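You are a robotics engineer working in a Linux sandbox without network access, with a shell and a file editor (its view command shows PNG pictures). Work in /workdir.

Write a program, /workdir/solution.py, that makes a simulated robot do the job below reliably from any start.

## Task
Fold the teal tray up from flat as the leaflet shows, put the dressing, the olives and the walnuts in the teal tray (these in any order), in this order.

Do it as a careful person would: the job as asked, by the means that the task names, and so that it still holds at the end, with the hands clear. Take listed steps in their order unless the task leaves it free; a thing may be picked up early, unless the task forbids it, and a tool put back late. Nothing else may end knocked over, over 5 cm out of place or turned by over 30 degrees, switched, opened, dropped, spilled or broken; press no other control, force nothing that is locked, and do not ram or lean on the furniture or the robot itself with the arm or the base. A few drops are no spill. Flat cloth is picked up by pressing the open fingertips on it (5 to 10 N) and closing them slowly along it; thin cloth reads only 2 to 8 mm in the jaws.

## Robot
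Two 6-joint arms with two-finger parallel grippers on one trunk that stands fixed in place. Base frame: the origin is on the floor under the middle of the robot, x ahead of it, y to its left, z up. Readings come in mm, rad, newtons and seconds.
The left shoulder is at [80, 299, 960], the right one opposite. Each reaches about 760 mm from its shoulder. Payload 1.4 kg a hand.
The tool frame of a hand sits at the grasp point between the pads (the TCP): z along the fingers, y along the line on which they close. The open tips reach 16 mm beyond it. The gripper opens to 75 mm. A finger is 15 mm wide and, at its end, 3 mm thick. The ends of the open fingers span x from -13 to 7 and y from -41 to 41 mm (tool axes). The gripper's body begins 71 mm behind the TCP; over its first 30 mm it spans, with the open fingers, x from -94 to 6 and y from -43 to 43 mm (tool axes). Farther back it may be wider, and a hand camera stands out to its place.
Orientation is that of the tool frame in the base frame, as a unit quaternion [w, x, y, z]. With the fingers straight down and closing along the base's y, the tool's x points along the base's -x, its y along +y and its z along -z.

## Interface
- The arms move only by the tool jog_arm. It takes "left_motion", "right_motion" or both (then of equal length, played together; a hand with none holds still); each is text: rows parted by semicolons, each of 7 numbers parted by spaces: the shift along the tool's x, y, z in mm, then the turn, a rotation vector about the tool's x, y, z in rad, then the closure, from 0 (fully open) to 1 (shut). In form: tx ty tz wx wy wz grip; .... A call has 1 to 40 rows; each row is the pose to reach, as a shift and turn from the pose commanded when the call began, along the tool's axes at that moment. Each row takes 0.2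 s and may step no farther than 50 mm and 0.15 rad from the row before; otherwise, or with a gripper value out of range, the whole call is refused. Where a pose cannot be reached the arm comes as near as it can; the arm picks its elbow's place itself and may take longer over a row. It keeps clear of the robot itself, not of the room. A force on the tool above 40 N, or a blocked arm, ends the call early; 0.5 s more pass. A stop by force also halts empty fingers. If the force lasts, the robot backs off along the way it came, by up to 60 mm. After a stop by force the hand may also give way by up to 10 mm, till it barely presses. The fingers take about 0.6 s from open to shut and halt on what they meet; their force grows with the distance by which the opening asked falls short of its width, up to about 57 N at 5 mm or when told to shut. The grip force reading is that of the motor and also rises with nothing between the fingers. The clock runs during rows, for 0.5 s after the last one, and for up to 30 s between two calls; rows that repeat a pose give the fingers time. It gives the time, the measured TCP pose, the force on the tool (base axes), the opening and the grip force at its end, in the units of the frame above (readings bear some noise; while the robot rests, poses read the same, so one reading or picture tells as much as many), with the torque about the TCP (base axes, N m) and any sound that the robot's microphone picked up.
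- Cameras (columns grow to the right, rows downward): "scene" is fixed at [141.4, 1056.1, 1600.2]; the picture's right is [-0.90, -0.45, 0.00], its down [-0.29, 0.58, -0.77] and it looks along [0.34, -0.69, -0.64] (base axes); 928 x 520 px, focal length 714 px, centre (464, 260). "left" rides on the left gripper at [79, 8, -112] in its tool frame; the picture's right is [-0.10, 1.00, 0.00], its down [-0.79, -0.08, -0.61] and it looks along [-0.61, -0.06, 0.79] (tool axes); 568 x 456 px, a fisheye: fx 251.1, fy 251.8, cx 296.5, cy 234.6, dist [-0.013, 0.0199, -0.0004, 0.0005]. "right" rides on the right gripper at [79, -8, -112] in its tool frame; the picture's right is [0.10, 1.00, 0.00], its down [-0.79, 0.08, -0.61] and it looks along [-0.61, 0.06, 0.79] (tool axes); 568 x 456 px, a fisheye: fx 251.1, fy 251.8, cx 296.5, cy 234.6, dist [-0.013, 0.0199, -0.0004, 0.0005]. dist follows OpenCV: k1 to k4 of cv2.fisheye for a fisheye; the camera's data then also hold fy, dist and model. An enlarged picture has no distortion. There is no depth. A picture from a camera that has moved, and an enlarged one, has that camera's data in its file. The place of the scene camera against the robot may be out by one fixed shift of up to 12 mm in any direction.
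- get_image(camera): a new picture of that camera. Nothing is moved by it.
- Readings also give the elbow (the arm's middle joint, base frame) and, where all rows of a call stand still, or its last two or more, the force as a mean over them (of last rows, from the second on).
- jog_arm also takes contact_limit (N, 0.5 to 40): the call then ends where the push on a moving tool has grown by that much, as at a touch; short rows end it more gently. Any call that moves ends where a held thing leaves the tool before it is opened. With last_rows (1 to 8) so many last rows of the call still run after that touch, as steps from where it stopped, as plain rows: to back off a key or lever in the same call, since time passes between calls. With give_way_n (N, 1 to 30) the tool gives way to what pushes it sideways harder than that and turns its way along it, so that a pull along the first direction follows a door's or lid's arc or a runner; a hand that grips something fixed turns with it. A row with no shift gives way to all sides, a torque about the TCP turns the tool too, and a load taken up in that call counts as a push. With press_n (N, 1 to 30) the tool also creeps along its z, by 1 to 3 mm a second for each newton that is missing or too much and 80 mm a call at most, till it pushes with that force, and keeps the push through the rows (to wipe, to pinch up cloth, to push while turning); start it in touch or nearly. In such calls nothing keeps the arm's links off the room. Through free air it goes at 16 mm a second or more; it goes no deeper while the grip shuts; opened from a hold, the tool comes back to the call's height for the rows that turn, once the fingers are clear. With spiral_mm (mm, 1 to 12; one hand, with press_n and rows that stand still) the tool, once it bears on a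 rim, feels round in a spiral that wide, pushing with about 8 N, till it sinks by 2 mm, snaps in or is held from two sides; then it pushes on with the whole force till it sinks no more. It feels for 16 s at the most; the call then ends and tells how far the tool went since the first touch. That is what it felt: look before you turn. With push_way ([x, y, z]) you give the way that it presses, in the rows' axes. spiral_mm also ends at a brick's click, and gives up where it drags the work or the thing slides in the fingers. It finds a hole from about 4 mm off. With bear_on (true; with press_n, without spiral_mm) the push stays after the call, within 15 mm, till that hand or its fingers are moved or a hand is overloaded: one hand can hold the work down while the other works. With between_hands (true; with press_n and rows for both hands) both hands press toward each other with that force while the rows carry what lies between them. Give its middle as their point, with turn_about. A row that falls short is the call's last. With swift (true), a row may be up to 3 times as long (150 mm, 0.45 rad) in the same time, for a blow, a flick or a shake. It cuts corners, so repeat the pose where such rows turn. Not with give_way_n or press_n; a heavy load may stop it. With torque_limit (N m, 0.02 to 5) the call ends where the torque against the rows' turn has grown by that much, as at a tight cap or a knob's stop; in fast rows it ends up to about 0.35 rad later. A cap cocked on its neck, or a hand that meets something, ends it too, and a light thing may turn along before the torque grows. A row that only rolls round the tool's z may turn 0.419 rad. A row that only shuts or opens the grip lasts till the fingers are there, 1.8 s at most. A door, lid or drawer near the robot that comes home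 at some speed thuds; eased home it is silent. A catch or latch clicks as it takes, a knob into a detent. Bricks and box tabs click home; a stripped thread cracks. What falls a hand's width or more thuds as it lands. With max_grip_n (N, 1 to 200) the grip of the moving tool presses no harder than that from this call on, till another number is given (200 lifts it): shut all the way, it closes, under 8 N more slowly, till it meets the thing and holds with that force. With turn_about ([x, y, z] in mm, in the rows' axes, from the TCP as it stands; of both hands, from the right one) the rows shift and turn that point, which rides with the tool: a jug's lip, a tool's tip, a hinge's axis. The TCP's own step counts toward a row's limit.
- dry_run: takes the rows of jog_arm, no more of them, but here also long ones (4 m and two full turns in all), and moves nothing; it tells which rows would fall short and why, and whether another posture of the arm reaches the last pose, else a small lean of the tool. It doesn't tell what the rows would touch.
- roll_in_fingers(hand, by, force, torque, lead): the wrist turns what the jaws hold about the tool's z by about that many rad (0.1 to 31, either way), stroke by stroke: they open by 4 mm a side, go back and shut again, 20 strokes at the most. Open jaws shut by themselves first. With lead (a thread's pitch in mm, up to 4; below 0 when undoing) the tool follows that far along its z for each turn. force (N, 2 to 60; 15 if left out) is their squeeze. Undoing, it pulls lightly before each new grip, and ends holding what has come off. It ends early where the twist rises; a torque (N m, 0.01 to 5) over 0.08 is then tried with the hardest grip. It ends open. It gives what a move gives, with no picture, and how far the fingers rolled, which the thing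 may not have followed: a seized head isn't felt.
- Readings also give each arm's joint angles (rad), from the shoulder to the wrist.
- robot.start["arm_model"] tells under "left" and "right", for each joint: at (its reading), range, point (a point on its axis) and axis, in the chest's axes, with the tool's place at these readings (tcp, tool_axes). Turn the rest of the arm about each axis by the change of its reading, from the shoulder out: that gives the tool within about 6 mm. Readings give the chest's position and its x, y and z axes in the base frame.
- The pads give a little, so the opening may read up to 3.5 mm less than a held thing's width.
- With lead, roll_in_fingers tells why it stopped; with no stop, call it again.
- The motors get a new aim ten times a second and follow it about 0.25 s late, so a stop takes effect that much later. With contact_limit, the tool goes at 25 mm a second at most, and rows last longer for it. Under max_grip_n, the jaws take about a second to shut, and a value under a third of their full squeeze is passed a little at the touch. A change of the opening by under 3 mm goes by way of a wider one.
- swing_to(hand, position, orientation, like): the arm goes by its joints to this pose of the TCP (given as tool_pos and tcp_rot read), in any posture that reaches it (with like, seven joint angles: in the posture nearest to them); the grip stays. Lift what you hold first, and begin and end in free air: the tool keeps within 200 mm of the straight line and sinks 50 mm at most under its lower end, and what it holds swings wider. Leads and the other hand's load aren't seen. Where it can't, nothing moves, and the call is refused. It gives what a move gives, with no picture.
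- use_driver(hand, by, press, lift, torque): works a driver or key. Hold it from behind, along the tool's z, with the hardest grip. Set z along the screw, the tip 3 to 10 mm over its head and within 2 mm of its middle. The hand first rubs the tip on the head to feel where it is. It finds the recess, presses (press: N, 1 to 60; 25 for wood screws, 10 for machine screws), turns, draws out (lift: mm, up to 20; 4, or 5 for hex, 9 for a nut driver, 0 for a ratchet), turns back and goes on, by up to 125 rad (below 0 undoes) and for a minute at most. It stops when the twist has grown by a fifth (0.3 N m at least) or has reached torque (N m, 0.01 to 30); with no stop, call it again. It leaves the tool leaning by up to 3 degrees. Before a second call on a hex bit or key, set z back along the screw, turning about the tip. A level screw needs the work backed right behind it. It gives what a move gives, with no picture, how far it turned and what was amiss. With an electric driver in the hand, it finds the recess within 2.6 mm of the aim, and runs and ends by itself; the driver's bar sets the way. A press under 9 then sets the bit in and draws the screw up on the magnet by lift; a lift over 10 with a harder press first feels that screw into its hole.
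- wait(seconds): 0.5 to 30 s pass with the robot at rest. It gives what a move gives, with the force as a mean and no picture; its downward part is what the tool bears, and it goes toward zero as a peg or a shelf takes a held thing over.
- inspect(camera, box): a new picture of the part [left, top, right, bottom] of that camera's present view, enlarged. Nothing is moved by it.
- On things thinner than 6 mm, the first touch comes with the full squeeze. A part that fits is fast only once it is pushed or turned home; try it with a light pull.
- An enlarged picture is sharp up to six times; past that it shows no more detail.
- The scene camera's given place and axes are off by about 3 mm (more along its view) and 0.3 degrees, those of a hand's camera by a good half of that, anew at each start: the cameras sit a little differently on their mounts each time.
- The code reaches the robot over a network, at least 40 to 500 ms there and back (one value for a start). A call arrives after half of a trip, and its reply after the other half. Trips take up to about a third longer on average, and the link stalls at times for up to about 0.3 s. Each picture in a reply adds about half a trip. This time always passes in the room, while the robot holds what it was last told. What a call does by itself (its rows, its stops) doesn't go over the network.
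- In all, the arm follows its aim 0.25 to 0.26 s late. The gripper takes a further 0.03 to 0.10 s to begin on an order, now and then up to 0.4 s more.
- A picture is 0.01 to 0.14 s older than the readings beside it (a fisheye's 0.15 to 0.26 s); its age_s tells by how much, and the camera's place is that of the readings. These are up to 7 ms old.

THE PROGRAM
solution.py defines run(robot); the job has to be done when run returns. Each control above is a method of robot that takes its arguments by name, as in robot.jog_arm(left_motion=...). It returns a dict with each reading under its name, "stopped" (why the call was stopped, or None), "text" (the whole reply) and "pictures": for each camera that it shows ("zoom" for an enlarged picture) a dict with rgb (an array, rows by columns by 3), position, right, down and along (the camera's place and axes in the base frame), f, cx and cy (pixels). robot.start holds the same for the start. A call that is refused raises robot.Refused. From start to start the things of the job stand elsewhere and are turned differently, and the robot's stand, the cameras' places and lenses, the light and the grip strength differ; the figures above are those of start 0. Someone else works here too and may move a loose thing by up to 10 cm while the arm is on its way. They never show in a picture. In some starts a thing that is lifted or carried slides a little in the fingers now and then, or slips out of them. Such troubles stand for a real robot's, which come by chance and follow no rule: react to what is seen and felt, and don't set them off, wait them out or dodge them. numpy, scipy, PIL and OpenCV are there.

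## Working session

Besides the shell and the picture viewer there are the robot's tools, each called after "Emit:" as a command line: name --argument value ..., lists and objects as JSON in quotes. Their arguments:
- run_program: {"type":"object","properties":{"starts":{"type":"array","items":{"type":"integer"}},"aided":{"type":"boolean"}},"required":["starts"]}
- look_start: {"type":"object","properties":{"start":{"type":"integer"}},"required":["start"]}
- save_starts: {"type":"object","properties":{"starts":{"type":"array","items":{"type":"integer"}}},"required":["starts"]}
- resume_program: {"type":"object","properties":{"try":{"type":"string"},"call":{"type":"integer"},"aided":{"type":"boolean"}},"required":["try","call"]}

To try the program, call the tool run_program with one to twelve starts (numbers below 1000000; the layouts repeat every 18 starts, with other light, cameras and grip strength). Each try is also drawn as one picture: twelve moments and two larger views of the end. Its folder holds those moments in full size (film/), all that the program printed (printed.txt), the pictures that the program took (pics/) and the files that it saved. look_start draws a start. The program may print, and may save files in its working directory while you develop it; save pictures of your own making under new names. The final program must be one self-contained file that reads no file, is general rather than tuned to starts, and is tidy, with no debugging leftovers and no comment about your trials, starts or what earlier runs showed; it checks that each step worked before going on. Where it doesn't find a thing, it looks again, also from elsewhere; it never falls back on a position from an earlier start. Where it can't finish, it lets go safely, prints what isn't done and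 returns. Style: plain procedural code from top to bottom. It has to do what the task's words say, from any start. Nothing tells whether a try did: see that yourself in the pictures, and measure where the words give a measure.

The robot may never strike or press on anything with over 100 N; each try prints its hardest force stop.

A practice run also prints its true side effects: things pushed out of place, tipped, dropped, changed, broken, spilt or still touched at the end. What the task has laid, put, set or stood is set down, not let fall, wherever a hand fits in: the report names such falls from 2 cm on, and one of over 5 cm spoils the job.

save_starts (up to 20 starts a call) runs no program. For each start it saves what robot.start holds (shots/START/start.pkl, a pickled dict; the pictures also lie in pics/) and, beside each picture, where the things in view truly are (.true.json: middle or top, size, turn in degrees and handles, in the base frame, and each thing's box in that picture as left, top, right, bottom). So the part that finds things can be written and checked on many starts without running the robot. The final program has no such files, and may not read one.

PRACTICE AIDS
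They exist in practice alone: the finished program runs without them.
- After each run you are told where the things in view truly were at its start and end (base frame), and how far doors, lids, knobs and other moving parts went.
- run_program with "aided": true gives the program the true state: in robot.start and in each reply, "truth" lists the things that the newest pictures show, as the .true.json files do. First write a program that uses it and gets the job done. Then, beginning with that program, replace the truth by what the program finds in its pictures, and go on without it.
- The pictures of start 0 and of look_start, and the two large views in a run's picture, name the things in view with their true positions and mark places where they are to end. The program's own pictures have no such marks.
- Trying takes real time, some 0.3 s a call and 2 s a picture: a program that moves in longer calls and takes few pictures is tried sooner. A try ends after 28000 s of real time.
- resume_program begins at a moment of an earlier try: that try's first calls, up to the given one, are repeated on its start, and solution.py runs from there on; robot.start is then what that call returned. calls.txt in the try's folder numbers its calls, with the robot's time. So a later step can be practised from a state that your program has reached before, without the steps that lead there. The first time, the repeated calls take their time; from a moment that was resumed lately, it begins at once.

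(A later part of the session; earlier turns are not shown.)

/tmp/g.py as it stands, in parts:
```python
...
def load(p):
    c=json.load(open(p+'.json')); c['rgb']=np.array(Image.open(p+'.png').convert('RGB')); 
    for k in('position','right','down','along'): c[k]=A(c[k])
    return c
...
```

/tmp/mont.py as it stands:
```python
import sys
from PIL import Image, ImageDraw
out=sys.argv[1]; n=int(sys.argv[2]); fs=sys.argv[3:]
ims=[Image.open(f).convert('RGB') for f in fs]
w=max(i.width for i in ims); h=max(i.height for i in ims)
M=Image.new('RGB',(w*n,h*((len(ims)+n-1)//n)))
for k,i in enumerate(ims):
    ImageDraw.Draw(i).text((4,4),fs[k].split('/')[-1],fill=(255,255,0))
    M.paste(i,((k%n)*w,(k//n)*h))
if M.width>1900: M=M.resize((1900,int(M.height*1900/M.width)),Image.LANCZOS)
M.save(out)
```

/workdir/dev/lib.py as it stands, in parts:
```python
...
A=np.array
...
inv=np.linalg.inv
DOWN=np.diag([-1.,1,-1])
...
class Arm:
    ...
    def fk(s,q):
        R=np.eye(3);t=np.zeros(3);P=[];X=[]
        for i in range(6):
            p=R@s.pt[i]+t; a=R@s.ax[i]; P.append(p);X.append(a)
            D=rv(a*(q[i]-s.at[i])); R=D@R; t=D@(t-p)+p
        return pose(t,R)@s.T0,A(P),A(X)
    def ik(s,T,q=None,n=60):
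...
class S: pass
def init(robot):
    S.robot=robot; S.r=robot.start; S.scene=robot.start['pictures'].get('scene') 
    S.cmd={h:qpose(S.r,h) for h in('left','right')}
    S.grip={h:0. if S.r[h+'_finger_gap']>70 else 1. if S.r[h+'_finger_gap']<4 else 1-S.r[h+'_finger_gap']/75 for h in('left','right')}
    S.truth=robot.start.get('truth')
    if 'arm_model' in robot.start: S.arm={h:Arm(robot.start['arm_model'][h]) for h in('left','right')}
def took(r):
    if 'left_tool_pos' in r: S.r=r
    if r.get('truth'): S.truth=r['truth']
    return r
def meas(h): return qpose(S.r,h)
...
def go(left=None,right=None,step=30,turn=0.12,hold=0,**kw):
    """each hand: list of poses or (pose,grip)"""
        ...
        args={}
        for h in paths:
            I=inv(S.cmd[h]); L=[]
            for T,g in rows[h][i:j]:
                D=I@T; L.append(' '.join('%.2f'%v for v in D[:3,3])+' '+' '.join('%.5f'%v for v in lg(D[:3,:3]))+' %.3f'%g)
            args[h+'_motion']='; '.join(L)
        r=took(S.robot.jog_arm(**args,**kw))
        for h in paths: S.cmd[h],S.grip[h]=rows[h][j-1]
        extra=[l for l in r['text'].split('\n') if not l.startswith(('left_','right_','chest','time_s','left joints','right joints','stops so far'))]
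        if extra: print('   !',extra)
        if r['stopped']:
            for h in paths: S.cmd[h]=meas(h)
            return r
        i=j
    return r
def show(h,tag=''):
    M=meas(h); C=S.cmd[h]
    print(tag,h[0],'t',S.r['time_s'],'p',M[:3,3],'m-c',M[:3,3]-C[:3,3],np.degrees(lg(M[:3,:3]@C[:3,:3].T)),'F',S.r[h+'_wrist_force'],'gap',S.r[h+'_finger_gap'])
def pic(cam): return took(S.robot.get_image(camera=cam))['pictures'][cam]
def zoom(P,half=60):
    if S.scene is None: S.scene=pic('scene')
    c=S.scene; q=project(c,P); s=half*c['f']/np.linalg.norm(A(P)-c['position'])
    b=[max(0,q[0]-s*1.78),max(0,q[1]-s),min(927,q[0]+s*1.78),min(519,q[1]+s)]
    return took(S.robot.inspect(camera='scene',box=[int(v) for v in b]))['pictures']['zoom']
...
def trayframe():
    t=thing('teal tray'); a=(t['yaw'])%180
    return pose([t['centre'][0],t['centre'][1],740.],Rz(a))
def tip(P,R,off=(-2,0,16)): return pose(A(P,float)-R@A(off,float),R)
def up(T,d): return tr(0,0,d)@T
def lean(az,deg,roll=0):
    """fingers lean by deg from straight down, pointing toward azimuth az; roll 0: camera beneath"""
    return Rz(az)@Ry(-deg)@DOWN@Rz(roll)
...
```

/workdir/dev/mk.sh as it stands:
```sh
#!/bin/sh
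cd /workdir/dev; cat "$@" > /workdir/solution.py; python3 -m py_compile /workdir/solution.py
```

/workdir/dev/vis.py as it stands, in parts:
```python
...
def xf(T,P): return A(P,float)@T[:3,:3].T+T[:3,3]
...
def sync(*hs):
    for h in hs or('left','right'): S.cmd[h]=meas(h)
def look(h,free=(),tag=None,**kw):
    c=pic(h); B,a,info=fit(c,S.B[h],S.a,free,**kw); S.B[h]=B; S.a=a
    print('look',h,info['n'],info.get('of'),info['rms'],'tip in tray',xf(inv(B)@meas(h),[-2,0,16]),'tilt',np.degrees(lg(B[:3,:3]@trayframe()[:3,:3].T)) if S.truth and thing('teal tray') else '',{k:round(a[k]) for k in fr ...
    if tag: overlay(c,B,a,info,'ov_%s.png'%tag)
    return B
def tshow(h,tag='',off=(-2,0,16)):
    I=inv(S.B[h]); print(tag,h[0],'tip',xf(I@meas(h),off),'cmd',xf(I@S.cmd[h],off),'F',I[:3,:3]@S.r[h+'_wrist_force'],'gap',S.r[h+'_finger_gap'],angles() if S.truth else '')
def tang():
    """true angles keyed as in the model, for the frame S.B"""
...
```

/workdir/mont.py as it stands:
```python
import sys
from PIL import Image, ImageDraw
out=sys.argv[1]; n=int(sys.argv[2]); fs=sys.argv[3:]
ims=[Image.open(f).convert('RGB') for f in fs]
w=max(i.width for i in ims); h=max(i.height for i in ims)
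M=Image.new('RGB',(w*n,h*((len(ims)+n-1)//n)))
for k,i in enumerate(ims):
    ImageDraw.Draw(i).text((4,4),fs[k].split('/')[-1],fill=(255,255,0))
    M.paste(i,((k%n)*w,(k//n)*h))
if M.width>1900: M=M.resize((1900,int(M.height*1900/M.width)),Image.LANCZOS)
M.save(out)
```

```bash
cd /workdir; head -20 runs/012_start2/printed.txt; ls runs/012_start2/pics; cd runs/012_start2/pics; python3 /workdir/mont.py /tmp/m.png 2 $(ls *left.png | tail -2) $(ls *zoom.png | tail -1) ../film/$(ls ../film | sed -n 9p)
```

```text
look right 168 168 0.15 tip in tray [11.2 -4.7 24.4] tilt [ 1.6 -1.5  2.4] {}
look right 159 159 0.13 tip in tray [17.8 -7.2 10.1] tilt [ 1.7 -1.6  2.5] {}
 r tip [ 31.6 -16.9   3.2] cmd [ 20.  -5. -12.] F [-4.1  3.1 13.3] gap 0.0 [423, 131, 741] -82 t0| W 0 0 | +e 0 0 o0 t-0 i-0 | -e 0 0 o0 t0 i?
look left 96 96 0.17 tip in tray [ 21.7 -87.2  16.6] tilt [-1.3  0.4 -0.3] {}
look left 100 100 0.15 tip in tray [ 38.7 -95.7   5. ] tilt [-1.4  0.4 -0.5] {}
down l tip [ 36.9 -92.9  -0.6] cmd [ 35.  -92.   -1.5] F [0.3 0.6 3.9] gap 0.0 [423, 131, 741] -82 t0| W 0 0 | +e 0 0 o0 t-0 i-0 | -e 0 0 o0 t0 i?
lift 15 2 l tip [ 35.1 -70.2  16. ] cmd [ 35. -65.  20.] F [-0.8 -4.7 -2.5] gap 0.0 [423, 132, 741] -82 t0| W 0 0 | +e 0 0 o0 t-0 i-0 | -e 0 0 o0 t0 i?
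back l tip [ 35.7 -98.9   8.3] cmd [ 35. -98.  10.] F [-1.  -1.2  0.3] gap 0.0 [423, 132, 741] -82 t0| W 0 0 | +e 0 0 o0 t-0 i-0 | -e 0 0 o0 t0 i?
look left 97 97 0.16 tip in tray [ 36.  -94.4   0.7] tilt [-1.4  0.2 -0.5] {}
down l tip [ 35.7 -93.2  -0.5] cmd [ 35.  -92.   -1.5] F [ 0.3 -2.5  1.5] gap 0.0 [423, 132, 741] -82 t0| W 0 0 | +e 0 0 o0 t-0 i-0 | -e 0 0 o0 t0 i?
lift 25 2 l tip [ 34.1 -69.5  15.8] cmd [ 35. -55.  20.] F [ 1.  -7.7 -7.2] gap 0.0 [423, 133, 741] -82 t0| W 0 0 | +e 0 0 o0 t-0 i-0 | -e 0 0 o0 t0 i?
back l tip [ 35.2 -97.4  10. ] cmd [ 35. -98.  10.] F [-1.6 -1.1  1.2] gap 0.0 [423, 134, 741] -82 t0| W 0 0 | +e 0 0 o0 t-0 i-0 | -e 0 0 o0 t0 i?
look left 99 100 0.22 tip in tray [ 33.  -95.8   3.7] tilt [-1.4  0.3 -0.5] {}
down l tip [ 34.3 -92.8  -0.9] cmd [ 35.  -92.   -1.5] F [-1.7 -2.6  1.8] gap 0.0 [423, 134, 741] -82 t0| W 0 0 | +e 0 0 o0 t-0 i-0 | -e 0 0 o0 t0 i?
lift 35 2 l tip [ 33.6 -72.8  17. ] cmd [ 35. -45.  20.] F [  2.3 -12.7  -8.4] gap 0.0 [421, 135, 741] -82 t0| W 0 3 | +e 0 0 o0 t-0 i-0 | -e 0 0 o0 t0 i?
back l tip [ 33.7 -98.   10.4] cmd [ 35. -98.  10.] F [0.3 1.2 0.4] gap 0.0 [421, 135, 741] -82 t0| W 0 3 | +e 0 0 o0 t-0 i-0 | -e 0 0 o0 t0 i?
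look left 96 96 0.21 tip in tray [ 32.4 -95.8   3.6] tilt [-1.5  0.5 -0.4] {}
down l tip [ 34.4 -93.8  -0.4] cmd [ 35.  -92.   -1.5] F [1.9 5.1 1.5] gap 0.0 [421, 135, 741] -82 t0| W 0 3 | +e 0 0 o0 t-0 i-0 | -e 0 0 o0 t0 i?
lift 25 1 l tip [ 32.2 -79.5  23.8] cmd [ 35. -55.  20.] F [ 1.9 -5.3 -0.1] gap 0.0 [421, 135, 741] -82 t0| W 0 38 | +e 0 0 o0 t-0 i-0 | -e 0 0 o0 t0 i?
push -55 l tip [ 32.4 -78.3  25. ] cmd [ 35. -55.  22.] F [ 0.2 -5.8 -0.9] gap 0.0 [421, 135, 741] -82 t0| W 0 40 | +e 0 0 o0 t-0 i-0 | -e 0 0 o0 t0 i?
000_left.json
000_left.png
000_right.json
000_right.png
000_scene.json
000_scene.png
004_right.json
004_right.png
006_right.json
006_right.png
012_left.json
012_left.png
014_left.json
014_left.png
020_left.json
020_left.png
026_left.json
026_left.png
032_left.json
032_left.png
035_left.json
035_left.png
049_left.json
049_left.png
050_zoom.json
050_zoom.png
```

View /tmp/m.png

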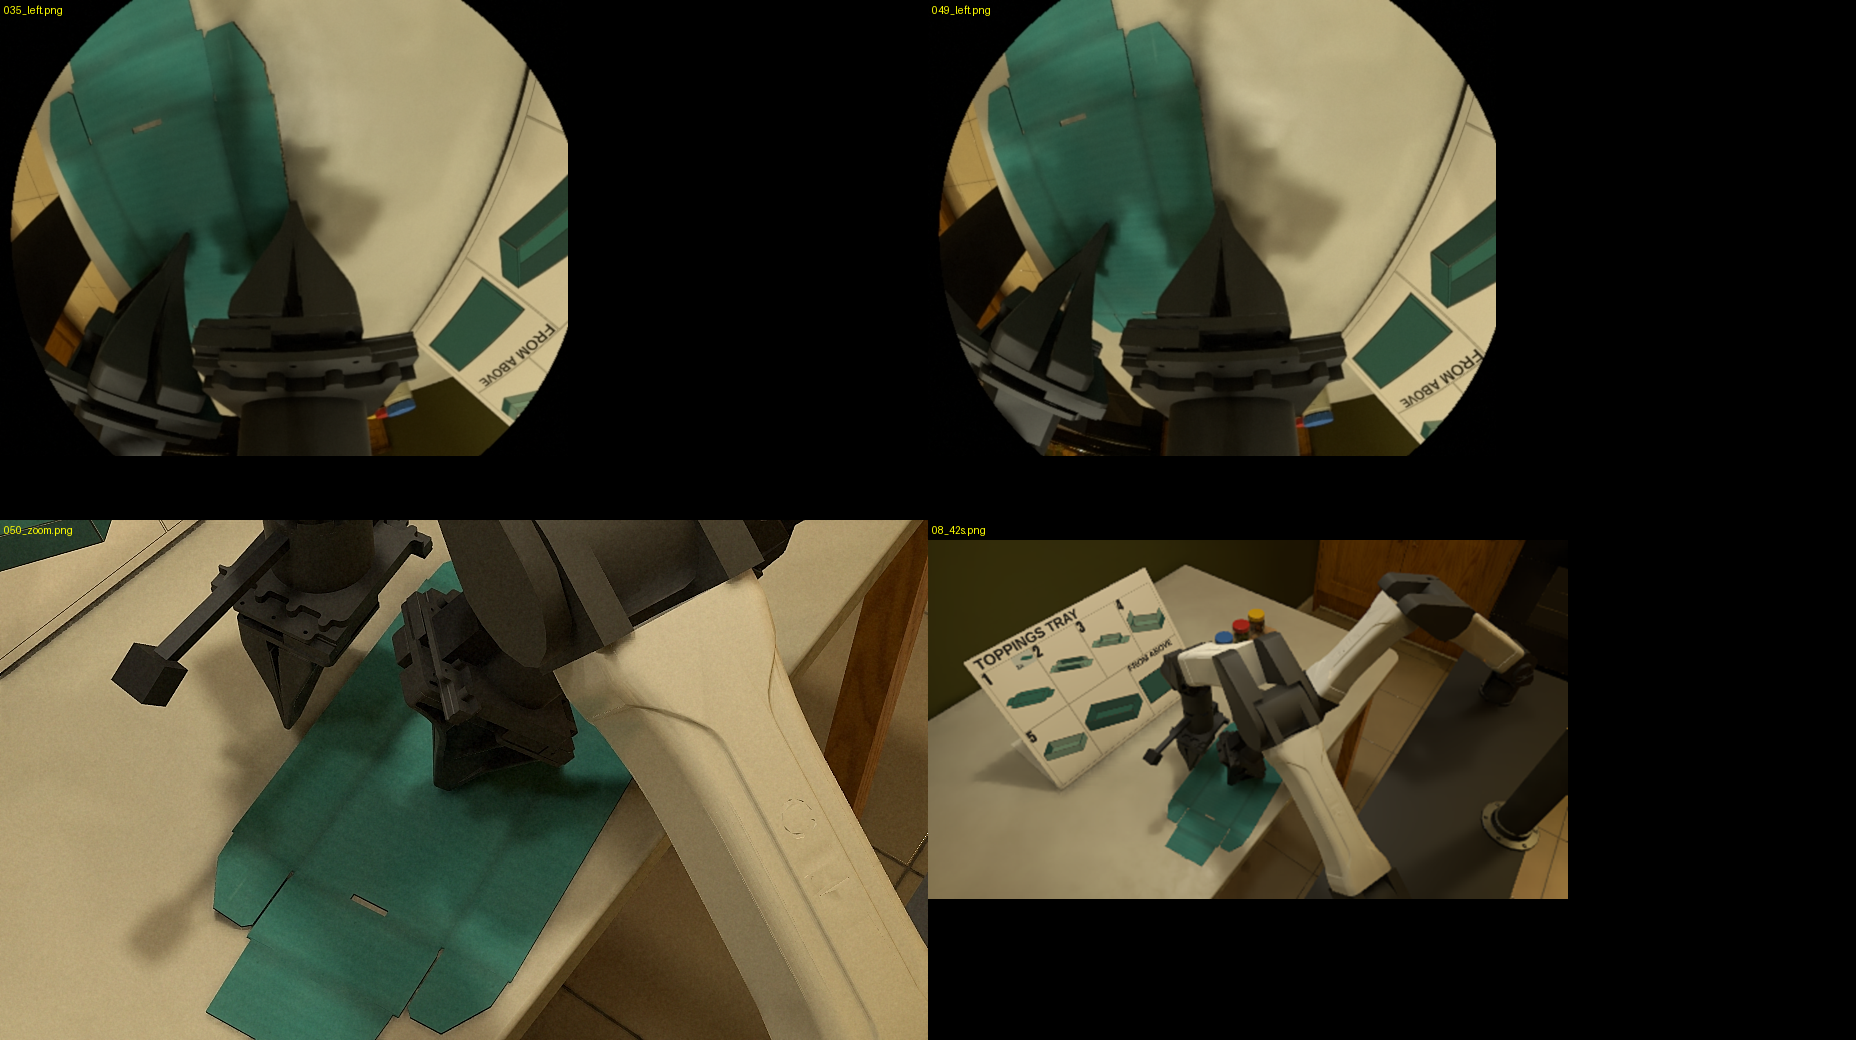

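```bash
cd /workdir/dev; python3 - <<'EOF'
s=open('lib.py').read()
s=s.replace("""        extra=[l for l""","""        for h in paths: LOG.append((h,S.cmd[h],meas(h),joints(h),S.r[h+'_wrist_force'],S.r[h+'_moment'],r['stopped']))
        extra=[l for l""")
s+='''
LOG=[]
KP=A([80,80,80,10,10,10.])*1000
def joints(h): return A(S.r[h+'_joint angles'])[J]
def loaded(h,T,F,off=(-2,0,16)):
    """the command that leaves the hand at T while its point off presses with F"""
    arm=S.arm[h]; q,e=arm.ik(T,joints(h)); F0,P,X=arm.fk(q); p=F0[:3,:3]@A(off,float)+F0[:3,3]
    return arm.fk(q+np.cross(X,p-P)@A(F,float)/KP)[0]@inv(F0)@T
def savelog(): pickle.dump((LOG,S.robot.start.get('arm_model')),open('log.pkl','wb'))
'''
open('lib.py','w').write(s)
EOF
cat > e8.py <<'EOF'
def run(robot):
    init(robot)
    B=trayframe(); S.B={'left':B,'right':B}
    for h,p,R in[('left',[450,400],DOWN),('right',[400,-300],DOWN),('right',[450,-250],lean(20,35)),('left',[380,430],lean(-60,35,180))]:
        go(**{h:[(tip([*p,840],R),1),tip([*p,765],R)]},hold=1); sync(h)
        go(**{h:tip([*p,730],R)},step=3,contact_limit=5); sync(h)
        T=meas(h); show(h,'touch')
        for F in[(0,0,-10),(0,0,-20),(8,0,-20),(-8,0,-20),(0,8,-20),(0,-8,-20),(0,0,-10),(0,0,-3)]:
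            go(**{h:loaded(h,T,F)},hold=1); print(F,'moved',xf(meas(h),[-2,0,16])-xf(T,[-2,0,16]),'F',S.r[h+'_wrist_force'])
        go(**{h:up(T,100)})
    savelog()
EOF
./mk.sh lib.py vis.py e8.py
```

```text
(no output)
```

Emit:
run_program --starts '[2]' --aided true

```text
start 2: the program ran to its end; ended at 68 s after 45 calls; force stops 21, the hardest at 63 N; side effects: none; picture: runs/013_start2/film.png
truly, at the start (base frame, mm): teal tray middle [413.0, 118.0, 741.0], turned -82.0 degrees; dressing middle [659.0, -130.0, 796.0], turned -46.0 degrees; teal tray inside top [417.0, 118.0, 742.0], turned -82.0 degrees; olives middle [667.0, -209.0, 790.0], turned -38.0 degrees; walnuts middle [675.0, -289.0, 783.0], turned -30.0 degrees; teal tray front wall middle [347.0, 109.0, 741.0], turned to -0.0 degrees (shut 90.0, open 0.0); teal tray left front ear middle [332.0, 230.0, 741.0], turned to 0.0 degrees (shut 90.0, open 0.0); teal tray right front ear middle [365.0, -12.0, 741.0], turned to 0.0 degrees (shut 90.0, open 0.0); teal tray left outer wall middle [396.0, 244.0, 741.0], turned to 0.0 degrees (shut 90.0, open 0.0); teal tray right outer wall middle [431.0, -8.0, 741.0], turned to 0.0 degrees (shut 90.0, open 0.0); teal tray left wall top middle [393.0, 267.0, 741.0], turned to -0.0 degrees (shut 90.0, open 0.0); teal tray right wall top middle [434.0, -31.0, 741.0], turned to -0.0 degrees (shut 90.0, open 0.0); teal tray back wall middle [480.0, 127.0, 741.0], turned to -0.0 degrees (shut 90.0, open 0.0); teal tray left inner wall middle [390.0, 289.0, 741.0], turned to -0.0 degrees (shut 90.0, open 0.0); teal tray right inner wall middle [437.0, -53.0, 741.0], turned to -0.0 degrees (shut 90.0, open 0.0); teal tray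 left back ear middle [461.0, 248.0, 741.0], turned to 0.0 degrees (shut 90.0, open 0.0)
truly, at the end (base frame, mm): teal tray middle [413.0, 118.0, 741.0], turned -82.0 degrees; dressing middle [659.0, -130.0, 796.0], turned -46.0 degrees; teal tray inside top [417.0, 118.0, 742.0], turned -82.0 degrees; olives middle [667.0, -209.0, 790.0], turned -38.0 degrees; walnuts middle [675.0, -289.0, 783.0], turned -30.0 degrees; teal tray left inner wall middle [390.0, 289.0, 741.0], turned to -0.0 degrees (shut 90.0, open 0.0); teal tray left wall top middle [393.0, 267.0, 741.0], turned to -0.0 degrees (shut 90.0, open 0.0); teal tray left outer wall middle [396.0, 244.0, 741.0], turned to 0.0 degrees (shut 90.0, open 0.0); teal tray left front ear middle [332.0, 230.0, 741.0], turned to 0.0 degrees (shut 90.0, open 0.0); teal tray left back ear middle [461.0, 248.0, 741.0], turned to 0.0 degrees (shut 90.0, open 0.0); teal tray right inner wall middle [437.0, -53.0, 741.0], turned to -0.0 degrees (shut 90.0, open 0.0); teal tray right wall top middle [434.0, -31.0, 741.0], turned to -0.0 degrees (shut 90.0, open 0.0); prep board middle [667.0, -209.0, 746.0], turned 6.0 degrees; teal tray right outer wall middle [431.0, -8.0, 741.0], turned to 0.0 degrees (shut 90.0, open 0.0); teal tray right front ear middle [365.0, -12.0, 741.0], turned to 0.0 degrees (shut 90.0, open 0.0); teal tray right back ear middle [495.0, 5.0, 741.0], turned to 0.0 degrees (shut 90.0, open 0.0)
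truly, parts that move: teal tray front wall turns from 90 (shut) to 0 (open) degrees: -0 at the start, -0 to -0 on the way, -0 at the end; teal tray left front ear turns from 90 (shut) to 0 (open) degrees: 0 at the start, 0 to 0 on the way, 0 at the end; teal tray right front ear turns from 90 (shut) to 0 (open) degrees: 0 at the start, 0 to 0 on the way, 0 at the end; teal tray left outer wall turns from 90 (shut) to 0 (open) degrees: 0 at the start, 0 to 0 on the way, 0 at the end; teal tray right outer wall turns from 90 (shut) to 0 (open) degrees: 0 at the start, 0 to 0 on the way, 0 at the end; teal tray left wall top turns from 90 (shut) to 0 (open) degrees: -0 at the start, -0 to -0 on the way, -0 at the end; teal tray right wall top turns from 90 (shut) to 0 (open) degrees: -0 at the start, -0 to -0 on the way, -0 at the end; teal tray back wall turns from 90 (shut) to 0 (open) degrees: -0 at the start, -0 to -0 on the way, -0 at the end
mit at 56 N (the readings are from after the stop); the commanded pose is now the measured one']
(8, 0, -20) moved [-0.9  1.2 -1.8] F [-7.0, -1.6, 21.7]
   ! ['stopped in row 7 (right hand): the force on the tool passed its limit at 58 N (the readings are from after the stop); the commanded pose is now the measured one']
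(-8, 0, -20) moved [ 4.   2.1 -0.6] F [-3.3, -1.3, 13.6]
   ! ['stopped in row 5 (right hand): the force on the tool passed its limit at 46 N (the readings are from after the stop); the commanded pose is now the measured one']
(0, 8, -20) moved [10.5  3.1 -0.5] F [-5.0, -2.8, 15.0]
   ! ['stopped in row 6 (right hand): the force on the tool passed its limit at 46 N (the readings are from after the stop); the commanded pose is now the measured one']
(0, -8, -20) moved [14.9 -0.4  0. ] F [-3.7, 0.0, 12.2]
(0, 0, -10) moved [ 4.8 -0.1 -8.3] F [6.0, 1.2, 20.1]
(0, 0, -3) moved [ 9.3 -0.9 -1.9] F [3.8, 1.9, 5.4]
   ! ["stopped in row 6 (left hand): the force on the tool changed by as much as was asked; the commanded pose now lies on the row's line, as far along as the tool got"]
touch l t 56.2 p [372.8 432.1 760.5] m-c [0. 0. 0.] [0. 0. 0.] F [0.7, 1.6, -1.0] gap 0.0
(0, 0, -10) moved [-1.4  0.5 -4.6] F [-2.5, 5.7, 22.2]
   ! ['stopped in row 3 (left hand): the force on the tool passed its limit at 46 N (the readings are from after the stop); the commanded pose is now the measured one']
(0, 0, -20) moved [-0.1 -6.3  0.8] F [-1.6, -0.6, 13.0]
   ! ['stopped in row 4 (left hand): the force on the tool passed its limit at 45 N (the readings are from after the stop); the commanded pose is now the measured one']
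(8, 0, -20) moved [ -0.4 -13.    2.8] F [-0.6, -0.7, 6.7]
   ! ['stopped in row 5 (left hand): the force on the tool passed its limit at 50 N (the readings are from after the stop); the commanded pose is now the measured one']
(-8, 0, -20) moved [ -5.  -18.8   4.7] F [1.4, -2.9, 13.3]
   ! ['stopped in row 4 (left hand): the force on the tool passed its limit at 47 N (the readings are from after the stop); the commanded pose is now the measured one']
(0, 8, -20) moved [ -7.9 -14.    3.9] F [-0.3, -0.6, 1.0]
   ! ['stopped in row 4 (left hand): the force on the tool passed its limit at 50 N (the readings are from after the stop); the commanded pose is now the measured one']
(0, -8, -20) moved [ -7.1 -17.9   1.2] F [1.3, 0.9, 9.8]
(0, 0, -10) moved [ -9.4 -13.8  -4.6] F [3.3, -6.7, 21.8]
(0, 0, -3) moved [ -8.7 -11.3  -2.2] F [1.2, -2.5, 4.2]
```

```bash
cd /workdir/dev; cat > fitk.py <<'EOF'
import sys
exec(open('lib.py').read())
X=[];Y=[]
for f in sys.argv[1:]:
    L,m=pickle.load(open(f,'rb')); arms={h:Arm(m[h]) for h in('left','right')}
    for h,C,M,q,F,Mo,st in L:
        if st: continue
        a=arms[h]; T,P,Ax=a.fk(q); qc,e=a.ik(C@inv(M)@T,q)
        tau=np.cross(Ax,T[:3,3]-P)@A(F)/1000+Ax@A(Mo)
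        X.append(q-qc);Y.append(tau)
        print(h[0],'F',A(F),'dq mrad',(q-qc)*1000,'tau',np.round(tau,2).tolist(),'fkerr',T[:3,3]-M[:3,3])
X=A(X);Y=A(Y)
for j in range(6):
    k=(X[:,j]@Y[:,j])/(X[:,j]@X[:,j]); print(j,k,np.std(Y[:,j]-k*X[:,j]),np.std(Y[:,j]))
EOF
python3 fitk.py ../runs/013_start2/log.pkl
```

```text
l F [-0.2 -0.3  0.4] dq mrad [-5.3 -6.5  0.8  0.4  4.9  0.7] tau [0.09, -0.12, 0.01, 0.07, 0.0, 0.02] fkerr [-0.3  0.2 -0.2]
l F [ 3.4  1.  30.3] dq mrad [  1.1 -30.2 -11.4  34.1   9.7  -4.8] tau [-0.1, -12.29, -6.52, 0.42, 0.3, 0.01] fkerr [-0.1  0.3 -0. ]
l F [ 0.8  1.4 36.2] dq mrad [  3.8 -26.8  -1.7  70.6  35.3  -1.2] tau [-0.44, -13.65, -6.25, 1.56, 0.69, -0.07] fkerr [ 0.3 -0.1  0.4]
l F [ 1.7  1.  21.8] dq mrad [ 1.7 -2.9 -3.7 53.8 19.7 -5.9] tau [-0.17, -8.5, -4.27, 0.66, 0.32, -0.09] fkerr [ 0.1 -0.3  0.1]
l F [-1.   0.1 -0.8] dq mrad [ -2.6   8.5  28.7 -18.6 -18.3  -0.8] tau [-0.12, 0.39, 0.43, 0.17, 0.08, -0.02] fkerr [ 0.3 -0.2 -0.1]
r F [0.6 0.  0.4] dq mrad [ 0.2 -0.9  0.2 -1.3 -0.  -5.8] tau [0.0, -0.23, -0.3, -0.13, -0.01, -0.0] fkerr [-0.3  0.   0.1]
r F [ 2.5 -0.8 28.7] dq mrad [  3.8 -23.4 -20.   47.4   3.5   1.9] tau [-0.28, -9.8, -5.26, 0.57, 0.12, -0.03] fkerr [ 0.2 -0.2 -0.3]
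r F [ 0.4  1.5 31.2] dq mrad [ -2.1 -15.8 -11.3  97.1  -0.4   1.9] tau [0.45, -9.54, -4.11, 1.75, -0.34, 0.09] fkerr [-0.3  0.  -0.3]
r F [ 0.5  0.9 14.5] dq mrad [ 4.1  1.5 -3.2 69.   9.8  0.4] tau [0.28, -4.46, -2.03, 0.78, -0.16, 0.04] fkerr [ 0.1 -0.2 -0.4]
r F [ 1.8 -0.1 -1.5] dq mrad [ 10.8   2.4  24.8 -37.   28.    0.7] tau [-0.03, 0.29, -0.32, -0.49, 0.0, -0.0] fkerr [ 0.1 -0.2  0.4]
r F [ 2.7 -0.1  0.4] dq mrad [ 10.5  14.6  11.  -32.7  23.2 -16.3] tau [-0.15, -0.61, -1.2, -0.6, 0.06, -0.05] fkerr [0.  0.1 0.2]
r F [ 6.   1.2 20.1] dq mrad [   2.3  -10.5   -5.6 -211.5   -3.9    3.4] tau [0.22, -8.8, -7.56, -3.67, -0.34, -0.06] fkerr [0.  0.  0.2]
r F [3.8 1.9 5.4] dq mrad [  0.7   8.1  -5.3 -99.7   7.1  -0.3] tau [0.57, -2.95, -3.16, -1.59, -0.37, 0.06] fkerr [-0.   0.3 -0.2]
r F [ 0.3 -0.7 -2. ] dq mrad [  4.9  50.1 -32.9  68.7  24.8   3.1] tau [-0.22, 0.65, 0.46, 0.07, 0.12, -0.08] fkerr [-0.4  0.2 -0.4]
l F [ 2.3  2.2 -0.1] dq mrad [ -3.4  16.2  26.3 -17.8  -5.9  -4.8] tau [-0.48, -0.34, -0.94, -0.67, 0.07, 0.05] fkerr [-0.3  0.   0.1]
l F [-0.2 -0.4  1.3] dq mrad [ -2.6  26.   10.4 -11.8  -0.9 -11.4] tau [0.12, -0.31, 0.01, 0.13, -0.14, -0.04] fkerr [ 0.  -0.2  0.3]
l F [-2.5  5.7 22.2] dq mrad [  -9.5  -15.8  -14.5   45.5 -145.8   -5.8] tau [-2.06, -6.96, -3.03, 0.78, -2.15, -0.01] fkerr [ 0.1  0.  -0. ]
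l F [ 3.3 -6.7 21.8] dq mrad [   6.   -10.5   -3.5   80.2 -147.6  -47.3] tau [2.76, -6.37, -1.67, 1.05, -2.3, -0.52] fkerr [-0.2 -0.5 -0.1]
l F [ 1.2 -2.5  4.2] dq mrad [  4.6   6.    0.7  57.8 -43.8  -5.9] tau [0.93, -0.96, 0.02, 0.46, -0.88, -0.04] fkerr [-0.   0.1 -0.4]
l F [ 2.3  1.3 -1.1] dq mrad [21.3  0.1  4.7  1.3 43.8 24.2] tau [-0.12, -0.02, -0.75, -0.61, 0.0, 0.09] fkerr [ 0.2 -0.2  0.2]
0 35.003270334752145 0.8001153643151812 0.8343616507255058
1 204.53430402146455 2.9073693855697265 4.670750172395405
2 71.2162802747396 2.264146475913361 2.4819879521095967
3 15.417271371362965 0.3481661325105226 1.149255133555152
4 14.19461069893931 0.24043814876565747 0.7282992782277179
5 8.291175630043952 0.06795847849116016 0.12426006768440648
```

```bash
cd /workdir/dev; sed -i 's/KP=A(\[80,80,80,10,10,10.\])/KP=A([400,400,400,17,15,11.])/' lib.py
cat > e8.py <<'EOF'
def run(robot):
    init(robot)
    for h,p,R in[('left',[450,400],DOWN),('right',[450,-350],lean(20,35)),('left',[380,430],lean(-60,35,180))]:
        go(**{h:[(tip([*p,840],R),1),tip([*p,765],R)]},hold=1)
        z=765
        while S.r[h+'_wrist_force'][2]<5:
            z-=3; go(**{h:tip([*p,z],R)})
        T=meas(h); show(h,'touch')
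        for F in[(0,0,-10),(0,0,-20),(8,0,-20),(-8,0,-20),(0,8,-20),(0,-8,-20),(0,0,-10),(0,0,-3)]:
            go(**{h:loaded(h,T,F)},hold=1); print(F,'moved',xf(meas(h),[-2,0,16])-xf(T,[-2,0,16]),'F',S.r[h+'_wrist_force'])
        go(**{h:up(T,30)},hold=1); show(h)
        go(**{h:up(T,100)})
    savelog()
EOF
./mk.sh lib.py vis.py e8.py
```

```text
(no output)
```

Emit:
run_program --starts '[2]'

```text
start 2: the program ran to its end; ended at 65 s after 58 calls; force stops 0; side effects: none; picture: runs/014_start2/film.png
truly, at the start (base frame, mm): teal tray middle [413.0, 118.0, 741.0], turned -82.0 degrees; dressing middle [659.0, -130.0, 796.0], turned -46.0 degrees; teal tray inside top [417.0, 118.0, 742.0], turned -82.0 degrees; olives middle [667.0, -209.0, 790.0], turned -38.0 degrees; walnuts middle [675.0, -289.0, 783.0], turned -30.0 degrees; teal tray front wall middle [347.0, 109.0, 741.0], turned to -0.0 degrees (shut 90.0, open 0.0); teal tray left front ear middle [332.0, 230.0, 741.0], turned to 0.0 degrees (shut 90.0, open 0.0); teal tray right front ear middle [365.0, -12.0, 741.0], turned to 0.0 degrees (shut 90.0, open 0.0); teal tray left outer wall middle [396.0, 244.0, 741.0], turned to 0.0 degrees (shut 90.0, open 0.0); teal tray right outer wall middle [431.0, -8.0, 741.0], turned to 0.0 degrees (shut 90.0, open 0.0); teal tray left wall top middle [393.0, 267.0, 741.0], turned to -0.0 degrees (shut 90.0, open 0.0); teal tray right wall top middle [434.0, -31.0, 741.0], turned to -0.0 degrees (shut 90.0, open 0.0); teal tray back wall middle [480.0, 127.0, 741.0], turned to -0.0 degrees (shut 90.0, open 0.0); teal tray left inner wall middle [390.0, 289.0, 741.0], turned to -0.0 degrees (shut 90.0, open 0.0); teal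 tray right inner wall middle [437.0, -53.0, 741.0], turned to -0.0 degrees (shut 90.0, open 0.0); teal tray left back ear middle [461.0, 248.0, 741.0], turned to 0.0 degrees (shut 90.0, open 0.0)
truly, at the end (base frame, mm): teal tray middle [413.0, 118.0, 741.0], turned -82.0 degrees; dressing middle [659.0, -130.0, 796.0], turned -46.0 degrees; teal tray inside top [417.0, 118.0, 742.0], turned -82.0 degrees; olives middle [667.0, -209.0, 790.0], turned -38.0 degrees; walnuts middle [675.0, -289.0, 783.0], turned -30.0 degrees; teal tray left inner wall middle [390.0, 289.0, 741.0], turned to -0.0 degrees (shut 90.0, open 0.0); teal tray left wall top middle [393.0, 267.0, 741.0], turned to -0.0 degrees (shut 90.0, open 0.0); teal tray left outer wall middle [396.0, 244.0, 741.0], turned to 0.0 degrees (shut 90.0, open 0.0); teal tray left back ear middle [461.0, 248.0, 741.0], turned to 0.0 degrees (shut 90.0, open 0.0); teal tray left front ear middle [332.0, 230.0, 741.0], turned to 0.0 degrees (shut 90.0, open 0.0); prep board middle [667.0, -209.0, 746.0], turned 6.0 degrees; teal tray right inner wall middle [437.0, -53.0, 741.0], turned to -0.0 degrees (shut 90.0, open 0.0); teal tray right wall top middle [434.0, -31.0, 741.0], turned to -0.0 degrees (shut 90.0, open 0.0); teal tray back wall middle [480.0, 127.0, 741.0], turned to -0.0 degrees (shut 90.0, open 0.0); teal tray front wall middle [347.0, 109.0, 741.0], turned to -0.0 degrees (shut 90.0, open 0.0); teal tray right outer wall middle [431.0, -8.0, 741.0], turned to 0.0 degrees (shut 90.0, open 0.0)
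truly, parts that move: teal tray front wall turns from 90 (shut) to 0 (open) degrees: -0 at the start, -0 to -0 on the way, -0 at the end; teal tray left front ear turns from 90 (shut) to 0 (open) degrees: 0 at the start, 0 to 0 on the way, 0 at the end; teal tray right front ear turns from 90 (shut) to 0 (open) degrees: 0 at the start, 0 to 0 on the way, 0 at the end; teal tray left outer wall turns from 90 (shut) to 0 (open) degrees: 0 at the start, 0 to 0 on the way, 0 at the end; teal tray right outer wall turns from 90 (shut) to 0 (open) degrees: 0 at the start, 0 to 0 on the way, 0 at the end; teal tray left wall top turns from 90 (shut) to 0 (open) degrees: -0 at the start, -0 to -0 on the way, -0 at the end; teal tray right wall top turns from 90 (shut) to 0 (open) degrees: -0 at the start, -0 to -0 on the way, -0 at the end; teal tray back wall turns from 90 (shut) to 0 (open) degrees: -0 at the start, -0 to -0 on the way, -0 at the end
touch l t 11.7 p [445.9 400.6 754.7] m-c [-2.1  0.6  3.7] [0.2 0.3 0.2] F [-1.6, -0.7, 7.3] gap 0.0
(0, 0, -10) moved [ 0.3 -0.2 -0.2] F [-1.4, 0.9, 7.7]
(0, 0, -20) moved [-0.4  0.1 -1.1] F [-1.1, -0.6, 16.8]
(8, 0, -20) moved [ 2.2 -0.9 -0.6] F [-4.3, 0.0, 14.3]
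(-8, 0, -20) moved [-4.3  1.3 -0.7] F [5.6, 0.9, 13.5]
(0, 8, -20) moved [-0.6  3.9 -1. ] F [-3.4, -6.8, 13.4]
(0, -8, -20) moved [ 0.1 -3.  -1.1] F [-1.5, 4.7, 13.4]
(0, 0, -10) moved [0.2 0.3 0.3] F [-0.2, -0.1, 7.1]
(0, 0, -3) moved [-0.1  0.9  0.7] F [1.7, 0.4, 3.0]
 l t 21.6 p [442.9 401.  782.9] m-c [-3.   0.4 -1.8] [-0.   0.1  0. ] F [0.1, 0.7, -1.0] gap 0.0
touch r t 30.6 p [ 440.5 -353.1  760.7] m-c [0.7 0.6 1.7] [-0.2  0.1  0.1] F [-3.2, -0.5, 6.6] gap 0.0
(0, 0, -10) moved [-1.2  0.2 -1.6] F [-2.3, -0.2, 13.2]
(0, 0, -20) moved [-4.4  0.2 -3.6] F [-2.3, 0.1, 22.3]
(8, 0, -20) moved [-1.  -0.3 -2. ] F [-6.5, 0.3, 21.8]
(-8, 0, -20) moved [-8.4 -0.7 -5.9] F [4.4, 0.0, 20.0]
(0, 8, -20) moved [-4.7  3.3 -3.7] F [-2.0, -5.8, 21.1]
(0, -8, -20) moved [-3.  -4.5 -3.2] F [-2.9, 5.4, 22.6]
(0, 0, -10) moved [-1.5 -1.8 -0.9] F [0.3, -0.5, 8.5]
(0, 0, -3) moved [-0.3 -0.2  0.2] F [-0.6, -0.9, 4.4]
 r t 40.8 p [ 440.2 -352.7  789.5] m-c [-0.3  0.4 -1.2] [-0.1 -0.1 -0.1] F [-0.3, 0.3, -1.8] gap 0.0
touch l t 53.6 p [376.4 435.6 759.2] m-c [ 0.2 -0.9  3.9] [-0.8  0.   0.2] F [-3.0, 1.0, 5.6] gap 0.0
(0, 0, -10) moved [-0.8  1.3 -1.6] F [-0.6, -0.9, 7.7]
(0, 0, -20) moved [-1.9  2.5 -2.9] F [0.0, -0.2, 17.6]
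(8, 0, -20) moved [-0.2  2.1 -2.3] F [-5.4, 1.5, 16.4]
(-8, 0, -20) moved [-5.5  0.3 -3.8] F [5.3, 1.1, 18.0]
(0, 8, -20) moved [-1.6  4.5 -3.1] F [-2.2, -3.6, 17.2]
(0, -8, -20) moved [-3.1 -0.7 -2.5] F [1.1, 4.0, 15.3]
(0, 0, -10) moved [-1.1  2.2 -1. ] F [0.8, 0.2, 6.6]
(0, 0, -3) moved [-0.8  0.9  0.5] F [1.4, 1.6, 2.0]
 l t 63.5 p [375.1 436.7 788.2] m-c [-1.3  1.1 -1. ] [0.1 0.3 0.2] F [1.2, 0.1, 0.0] gap 0.0
```

```bash
cd /workdir/dev; cat >> vis.py <<'EOF'
def hold(h,u,v,R,F=25):
    go(**{h:[(S.B[h]@tip([u,v,70],R),1),S.B[h]@tip([u,v,35],R)]},hold=1); B=look(h)
    go(**{h:B@tip([u,v,10],R)},hold=1); B=look(h)
    T=B@tip([u,v,1.5],R)
    go(**{h:[T,loaded(h,T,[0,0,-F])]},step=5,hold=1); tshow(h,'hold')
EOF
cat > e9.py <<'EOF'
def run(robot):
    init(robot)
    B=trayframe(); S.B={'left':B,'right':B}
    go(left=tip([400,400,900],DOWN),right=(tip([330,-150,900],lean(30,25)),1))
    hold('right',-10,-10,lean(-35,42))
    h='left'; R=lean(180,0)
    P=lambda v,z,u=55:S.B[h]@tip([u,v,z],R)
    go(left=[(P(-98,120,120),1),P(-98,70),P(-98,14)],hold=1); sync(h); look(h,tag='a')
    ok=False
    for over,n in[(25,1),(35,1),(30,1),(35,2),(25,1)]:
        go(left=P(-95,4),hold=1); sync(h); look(h)
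        go(left=P(-92,-1.5),step=3,hold=1)
        rows=[P(-88+over*.5,-1.5),P(-88+over,-1.)]+[P(-88+over+8*(k/n)**2,-1+21*k/n) for k in range(1,n+1)]
        go(left=rows,step=50); tshow(h,'lift %d %d'%(over,n))
        if tang()[('wall',-1)]>20: ok=True; break
        go(left=[P(-100,22),P(-98,10)]); tshow(h,'back')
    if not ok: return
    go(left=[P(-100,22),P(-100,22,90)]); tshow(h,'free')
    go(right=up(S.cmd['right'],40)); hold('right',-80,0,lean(-35,42))
    P=lambda v,z,u=85:S.B[h]@tip([u,v,z],R)
    go(left=P(-95,5))
    for v,z in((-62,8),(-50,20),(-40,28),(-28,30),(-18,28),(-12,18),(-12,5)):
        go(left=[P(-70,min(z,20)),P(min(v,-42),max(z,30) if v>-42 else z),P(v,z)],step=8); tshow(h,'push %d'%v)
        if v>-20: pic(h)
        go(left=[P(min(v,-42),max(z,30) if v>-42 else z),P(-85,min(z,20))],step=20); tshow(h,'   free')
    took(robot.wait(seconds=20)); tshow(h,'wait')
    pic(h); zoom(S.B[h][:3,3],150)
EOF
./mk.sh lib.py vis.py e9.py
```

```text
(no output)
```

Emit:
run_program --starts '[2]' --aided true

```text
start 2: the program ran to its end; ended at 41 s after 34 calls; force stops 0; side effects: topping tray is still touched; picture: runs/015_start2/film.png
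truly, at the start (base frame, mm): teal tray middle [413.0, 118.0, 741.0], turned -82.0 degrees; dressing middle [659.0, -130.0, 796.0], turned -46.0 degrees; teal tray inside top [417.0, 118.0, 742.0], turned -82.0 degrees; olives middle [667.0, -209.0, 790.0], turned -38.0 degrees; walnuts middle [675.0, -289.0, 783.0], turned -30.0 degrees; teal tray front wall middle [347.0, 109.0, 741.0], turned to -0.0 degrees (shut 90.0, open 0.0); teal tray left front ear middle [332.0, 230.0, 741.0], turned to 0.0 degrees (shut 90.0, open 0.0); teal tray right front ear middle [365.0, -12.0, 741.0], turned to 0.0 degrees (shut 90.0, open 0.0); teal tray left outer wall middle [396.0, 244.0, 741.0], turned to 0.0 degrees (shut 90.0, open 0.0); teal tray right outer wall middle [431.0, -8.0, 741.0], turned to 0.0 degrees (shut 90.0, open 0.0); teal tray left wall top middle [393.0, 267.0, 741.0], turned to -0.0 degrees (shut 90.0, open 0.0); teal tray right wall top middle [434.0, -31.0, 741.0], turned to -0.0 degrees (shut 90.0, open 0.0); teal tray back wall middle [480.0, 127.0, 741.0], turned to -0.0 degrees (shut 90.0, open 0.0); teal tray left inner wall middle [390.0, 289.0, 741.0], turned to -0.0 degrees (shut 90.0, open 0.0); teal tray right inner wall middle [437.0, -53.0, 741.0], turned to -0.0 degrees (shut 90.0, open 0.0); teal tray left back ear middle [461.0, 248.0, 741.0], turned to 0.0 degrees (shut 90.0, open 0.0)
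truly, at the end (base frame, mm): teal tray middle [409.0, 122.0, 741.0], turned -82.0 degrees; dressing middle [659.0, -130.0, 796.0], turned -46.0 degrees; teal tray inside top [413.0, 123.0, 742.0], turned -82.0 degrees; olives middle [667.0, -209.0, 790.0], turned -38.0 degrees; walnuts middle [675.0, -289.0, 783.0], turned -30.0 degrees; teal tray back wall middle [476.0, 132.0, 741.0], turned to 0.0 degrees (shut 90.0, open 0.0); teal tray front wall middle [343.0, 113.0, 741.0], turned to 0.0 degrees (shut 90.0, open 0.0); teal tray left back ear middle [457.0, 253.0, 741.0], turned to 0.0 degrees (shut 90.0, open 0.0); teal tray right outer wall middle [427.0, -3.0, 741.0], turned to 0.2 degrees (shut 90.0, open 0.0); teal tray right back ear middle [491.0, 10.0, 741.0], turned to 0.1 degrees (shut 90.0, open 0.0); teal tray right front ear middle [362.0, -8.0, 741.0], turned to 0.0 degrees (shut 90.0, open 0.0); teal tray left outer wall middle [392.0, 248.0, 741.0], turned to 0.0 degrees (shut 90.0, open 0.0); teal tray right wall top middle [430.0, -27.0, 741.0], turned to -0.0 degrees (shut 90.0, open 0.0); teal tray left wall top middle [388.0, 271.0, 741.0], turned to -0.0 degrees (shut 90.0, open 0.0); teal tray left inner wall middle [385.0, 294.0, 741.0], turned to -0.0 degrees (shut 90.0, open 0.0); teal tray left front ear middle [328.0, 235.0, 741.0], turned to 0.0 degrees (shut 90.0, open 0.0)
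truly, parts that move: teal tray front wall turns from 90 (shut) to 0 (open) degrees: -0 at the start, -0 to -0 on the way, 0 at the end; teal tray left front ear turns from 90 (shut) to 0 (open) degrees: 0 at the start, 0 to 0 on the way, 0 at the end; teal tray right front ear turns from 90 (shut) to 0 (open) degrees: 0 at the start, 0 to 0 on the way, 0 at the end; teal tray left outer wall turns from 90 (shut) to 0 (open) degrees: 0 at the start, 0 to 0 on the way, 0 at the end; teal tray right outer wall turns from 90 (shut) to 0 (open) degrees: 0 at the start, 0 to 0.2 on the way, 0.2 at the end; teal tray left wall top turns from 90 (shut) to 0 (open) degrees: -0 at the start, -0 to -0 on the way, -0 at the end; teal tray right wall top turns from 90 (shut) to 0 (open) degrees: -0 at the start, -0 to -0 on the way, -0 at the end; teal tray back wall turns from 90 (shut) to 0 (open) degrees: -0 at the start, -0 to 0.2 on the way, 0 at the end
look right 177 177 0.18 tip in tray [-17.7  -8.9  23.5] tilt [ 2.  -2.1  2.4] {}
look right 172 172 0.15 tip in tray [-11.3 -11.4  11.5] tilt [ 2.  -2.3  2.8] {}
hold r tip [-13.   -4.7  -3.9] cmd [-53.9  41.1 -43.1] F [-1.7  1.2 25.2] gap 0.0 [414, 120, 741] -82 t0| W 0 0 | +e 0 0 o0 t-0 i? | -e 0 0 o0 t-0 i-0
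look left 125 126 0.17 tip in tray [ 55.4 -96.8  17.7] tilt [-1.3  0.4 -0.1] {}
look left 113 114 0.16 tip in tray [ 54.4 -95.7   4.2] tilt [-1.4  0.6 -0. ] {}
lift 25 1 l tip [ 57.3 -82.1  15.9] cmd [ 55. -55.  20.] F [ -1.6 -13.6 -12.4] gap 0.0 [414, 120, 741] -82 t0| W 0 0 | +e ? 0 o0 t-0 i-0 | -e 0 0 o0 t-0 i-0
back l tip [ 55.6 -98.5   9.3] cmd [ 55. -98.  10.] F [ 0.8  2.8 -0. ] gap 0.0 [414, 120, 741] -82 t0| W 0 0 | +e ? 0 o0 t-0 i-0 | -e 0 0 o0 t-0 i-0
look left 112 113 0.18 tip in tray [ 56.8 -96.    1.9] tilt [-1.5  0.4 -0.3] {}
lift 35 1 l tip [ 61.  -79.5  15.6] cmd [ 55. -45.  20.] F [  1.7 -17.  -16.2] gap 0.0 [412, 121, 741] -82 t0| W 0 0 | +e ? 0 o0 t-0 i-0 | -e 0 0 o0 t-0 i-0
back l tip [ 56.3 -98.8  10.6] cmd [ 55. -98.  10.] F [-0.6 -0.8  1.4] gap 0.0 [412, 121, 741] -82 t0| W 0 0 | +e ? 0 o0 t-0 i-0 | -e 0 0 o0 t-0 i-0
look left 112 112 0.2 tip in tray [ 55.5 -97.8   3.8] tilt [-1.5  0.5 -0.2] {}
lift 30 1 l tip [ 57.5 -82.3  16. ] cmd [ 55. -50.  20.] F [  0.9 -17.5 -16.2] gap 0.0 [411, 121, 741] -82 t0| W 0 0 | +e ? 0 o0 t-0 i-0 | -e 0 0 o0 t-0 i-0
back l tip [ 54.2 -96.    8.7] cmd [ 55. -98.  10.] F [-0.6 -0.7 -0.1] gap 0.0 [411, 121, 741] -82 t0| W 0 0 | +e ? 0 o0 t-0 i-0 | -e 0 0 o0 t-0 i-0
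look left 104 104 0.19 tip in tray [ 52.  -94.1   3.1] tilt [-1.4  0.3 -0.2] {}
lift 35 2 l tip [ 59.3 -80.3  16.5] cmd [ 55. -45.  20.] F [  1.4 -19.4 -16.3] gap 0.0 [410, 122, 741] -82 t0| W 0 0 | +e ? 0 o0 t-0 i-0 | -e 0 0 o0 t-0 i-0
back l tip [ 55.7 -97.1  13.5] cmd [ 55. -98.  10.] F [-0.2 -0.6  1.1] gap 0.0 [409, 122, 741] -82 t0| W 0 0 | +e ? 0 o0 t-0 i-0 | -e 0 0 o0 t-0 i-0
look left 110 111 0.22 tip in tray [ 55.  -95.5   6.7] tilt [-1.4  0.6 -0.1] {}
lift 25 1 l tip [ 54.3 -83.2  14.2] cmd [ 55. -55.  20.] F [ -0.3 -13.6 -12.6] gap 0.0 [409, 122, 741] -82 t0| W 0 0 | +e ? 0 o0 t-0 i-0 | -e 0 0 o0 t-0 i-0
back l tip [  52.5 -101.5    8.8] cmd [ 55. -98.  10.] F [-1.2 -4.3 -0.8] gap 0.0 [409, 122, 741] -82 t0| W 0 0 | +e ? 0 o0 t-0 i-0 | -e 0 0 o0 t-0 i-0
```

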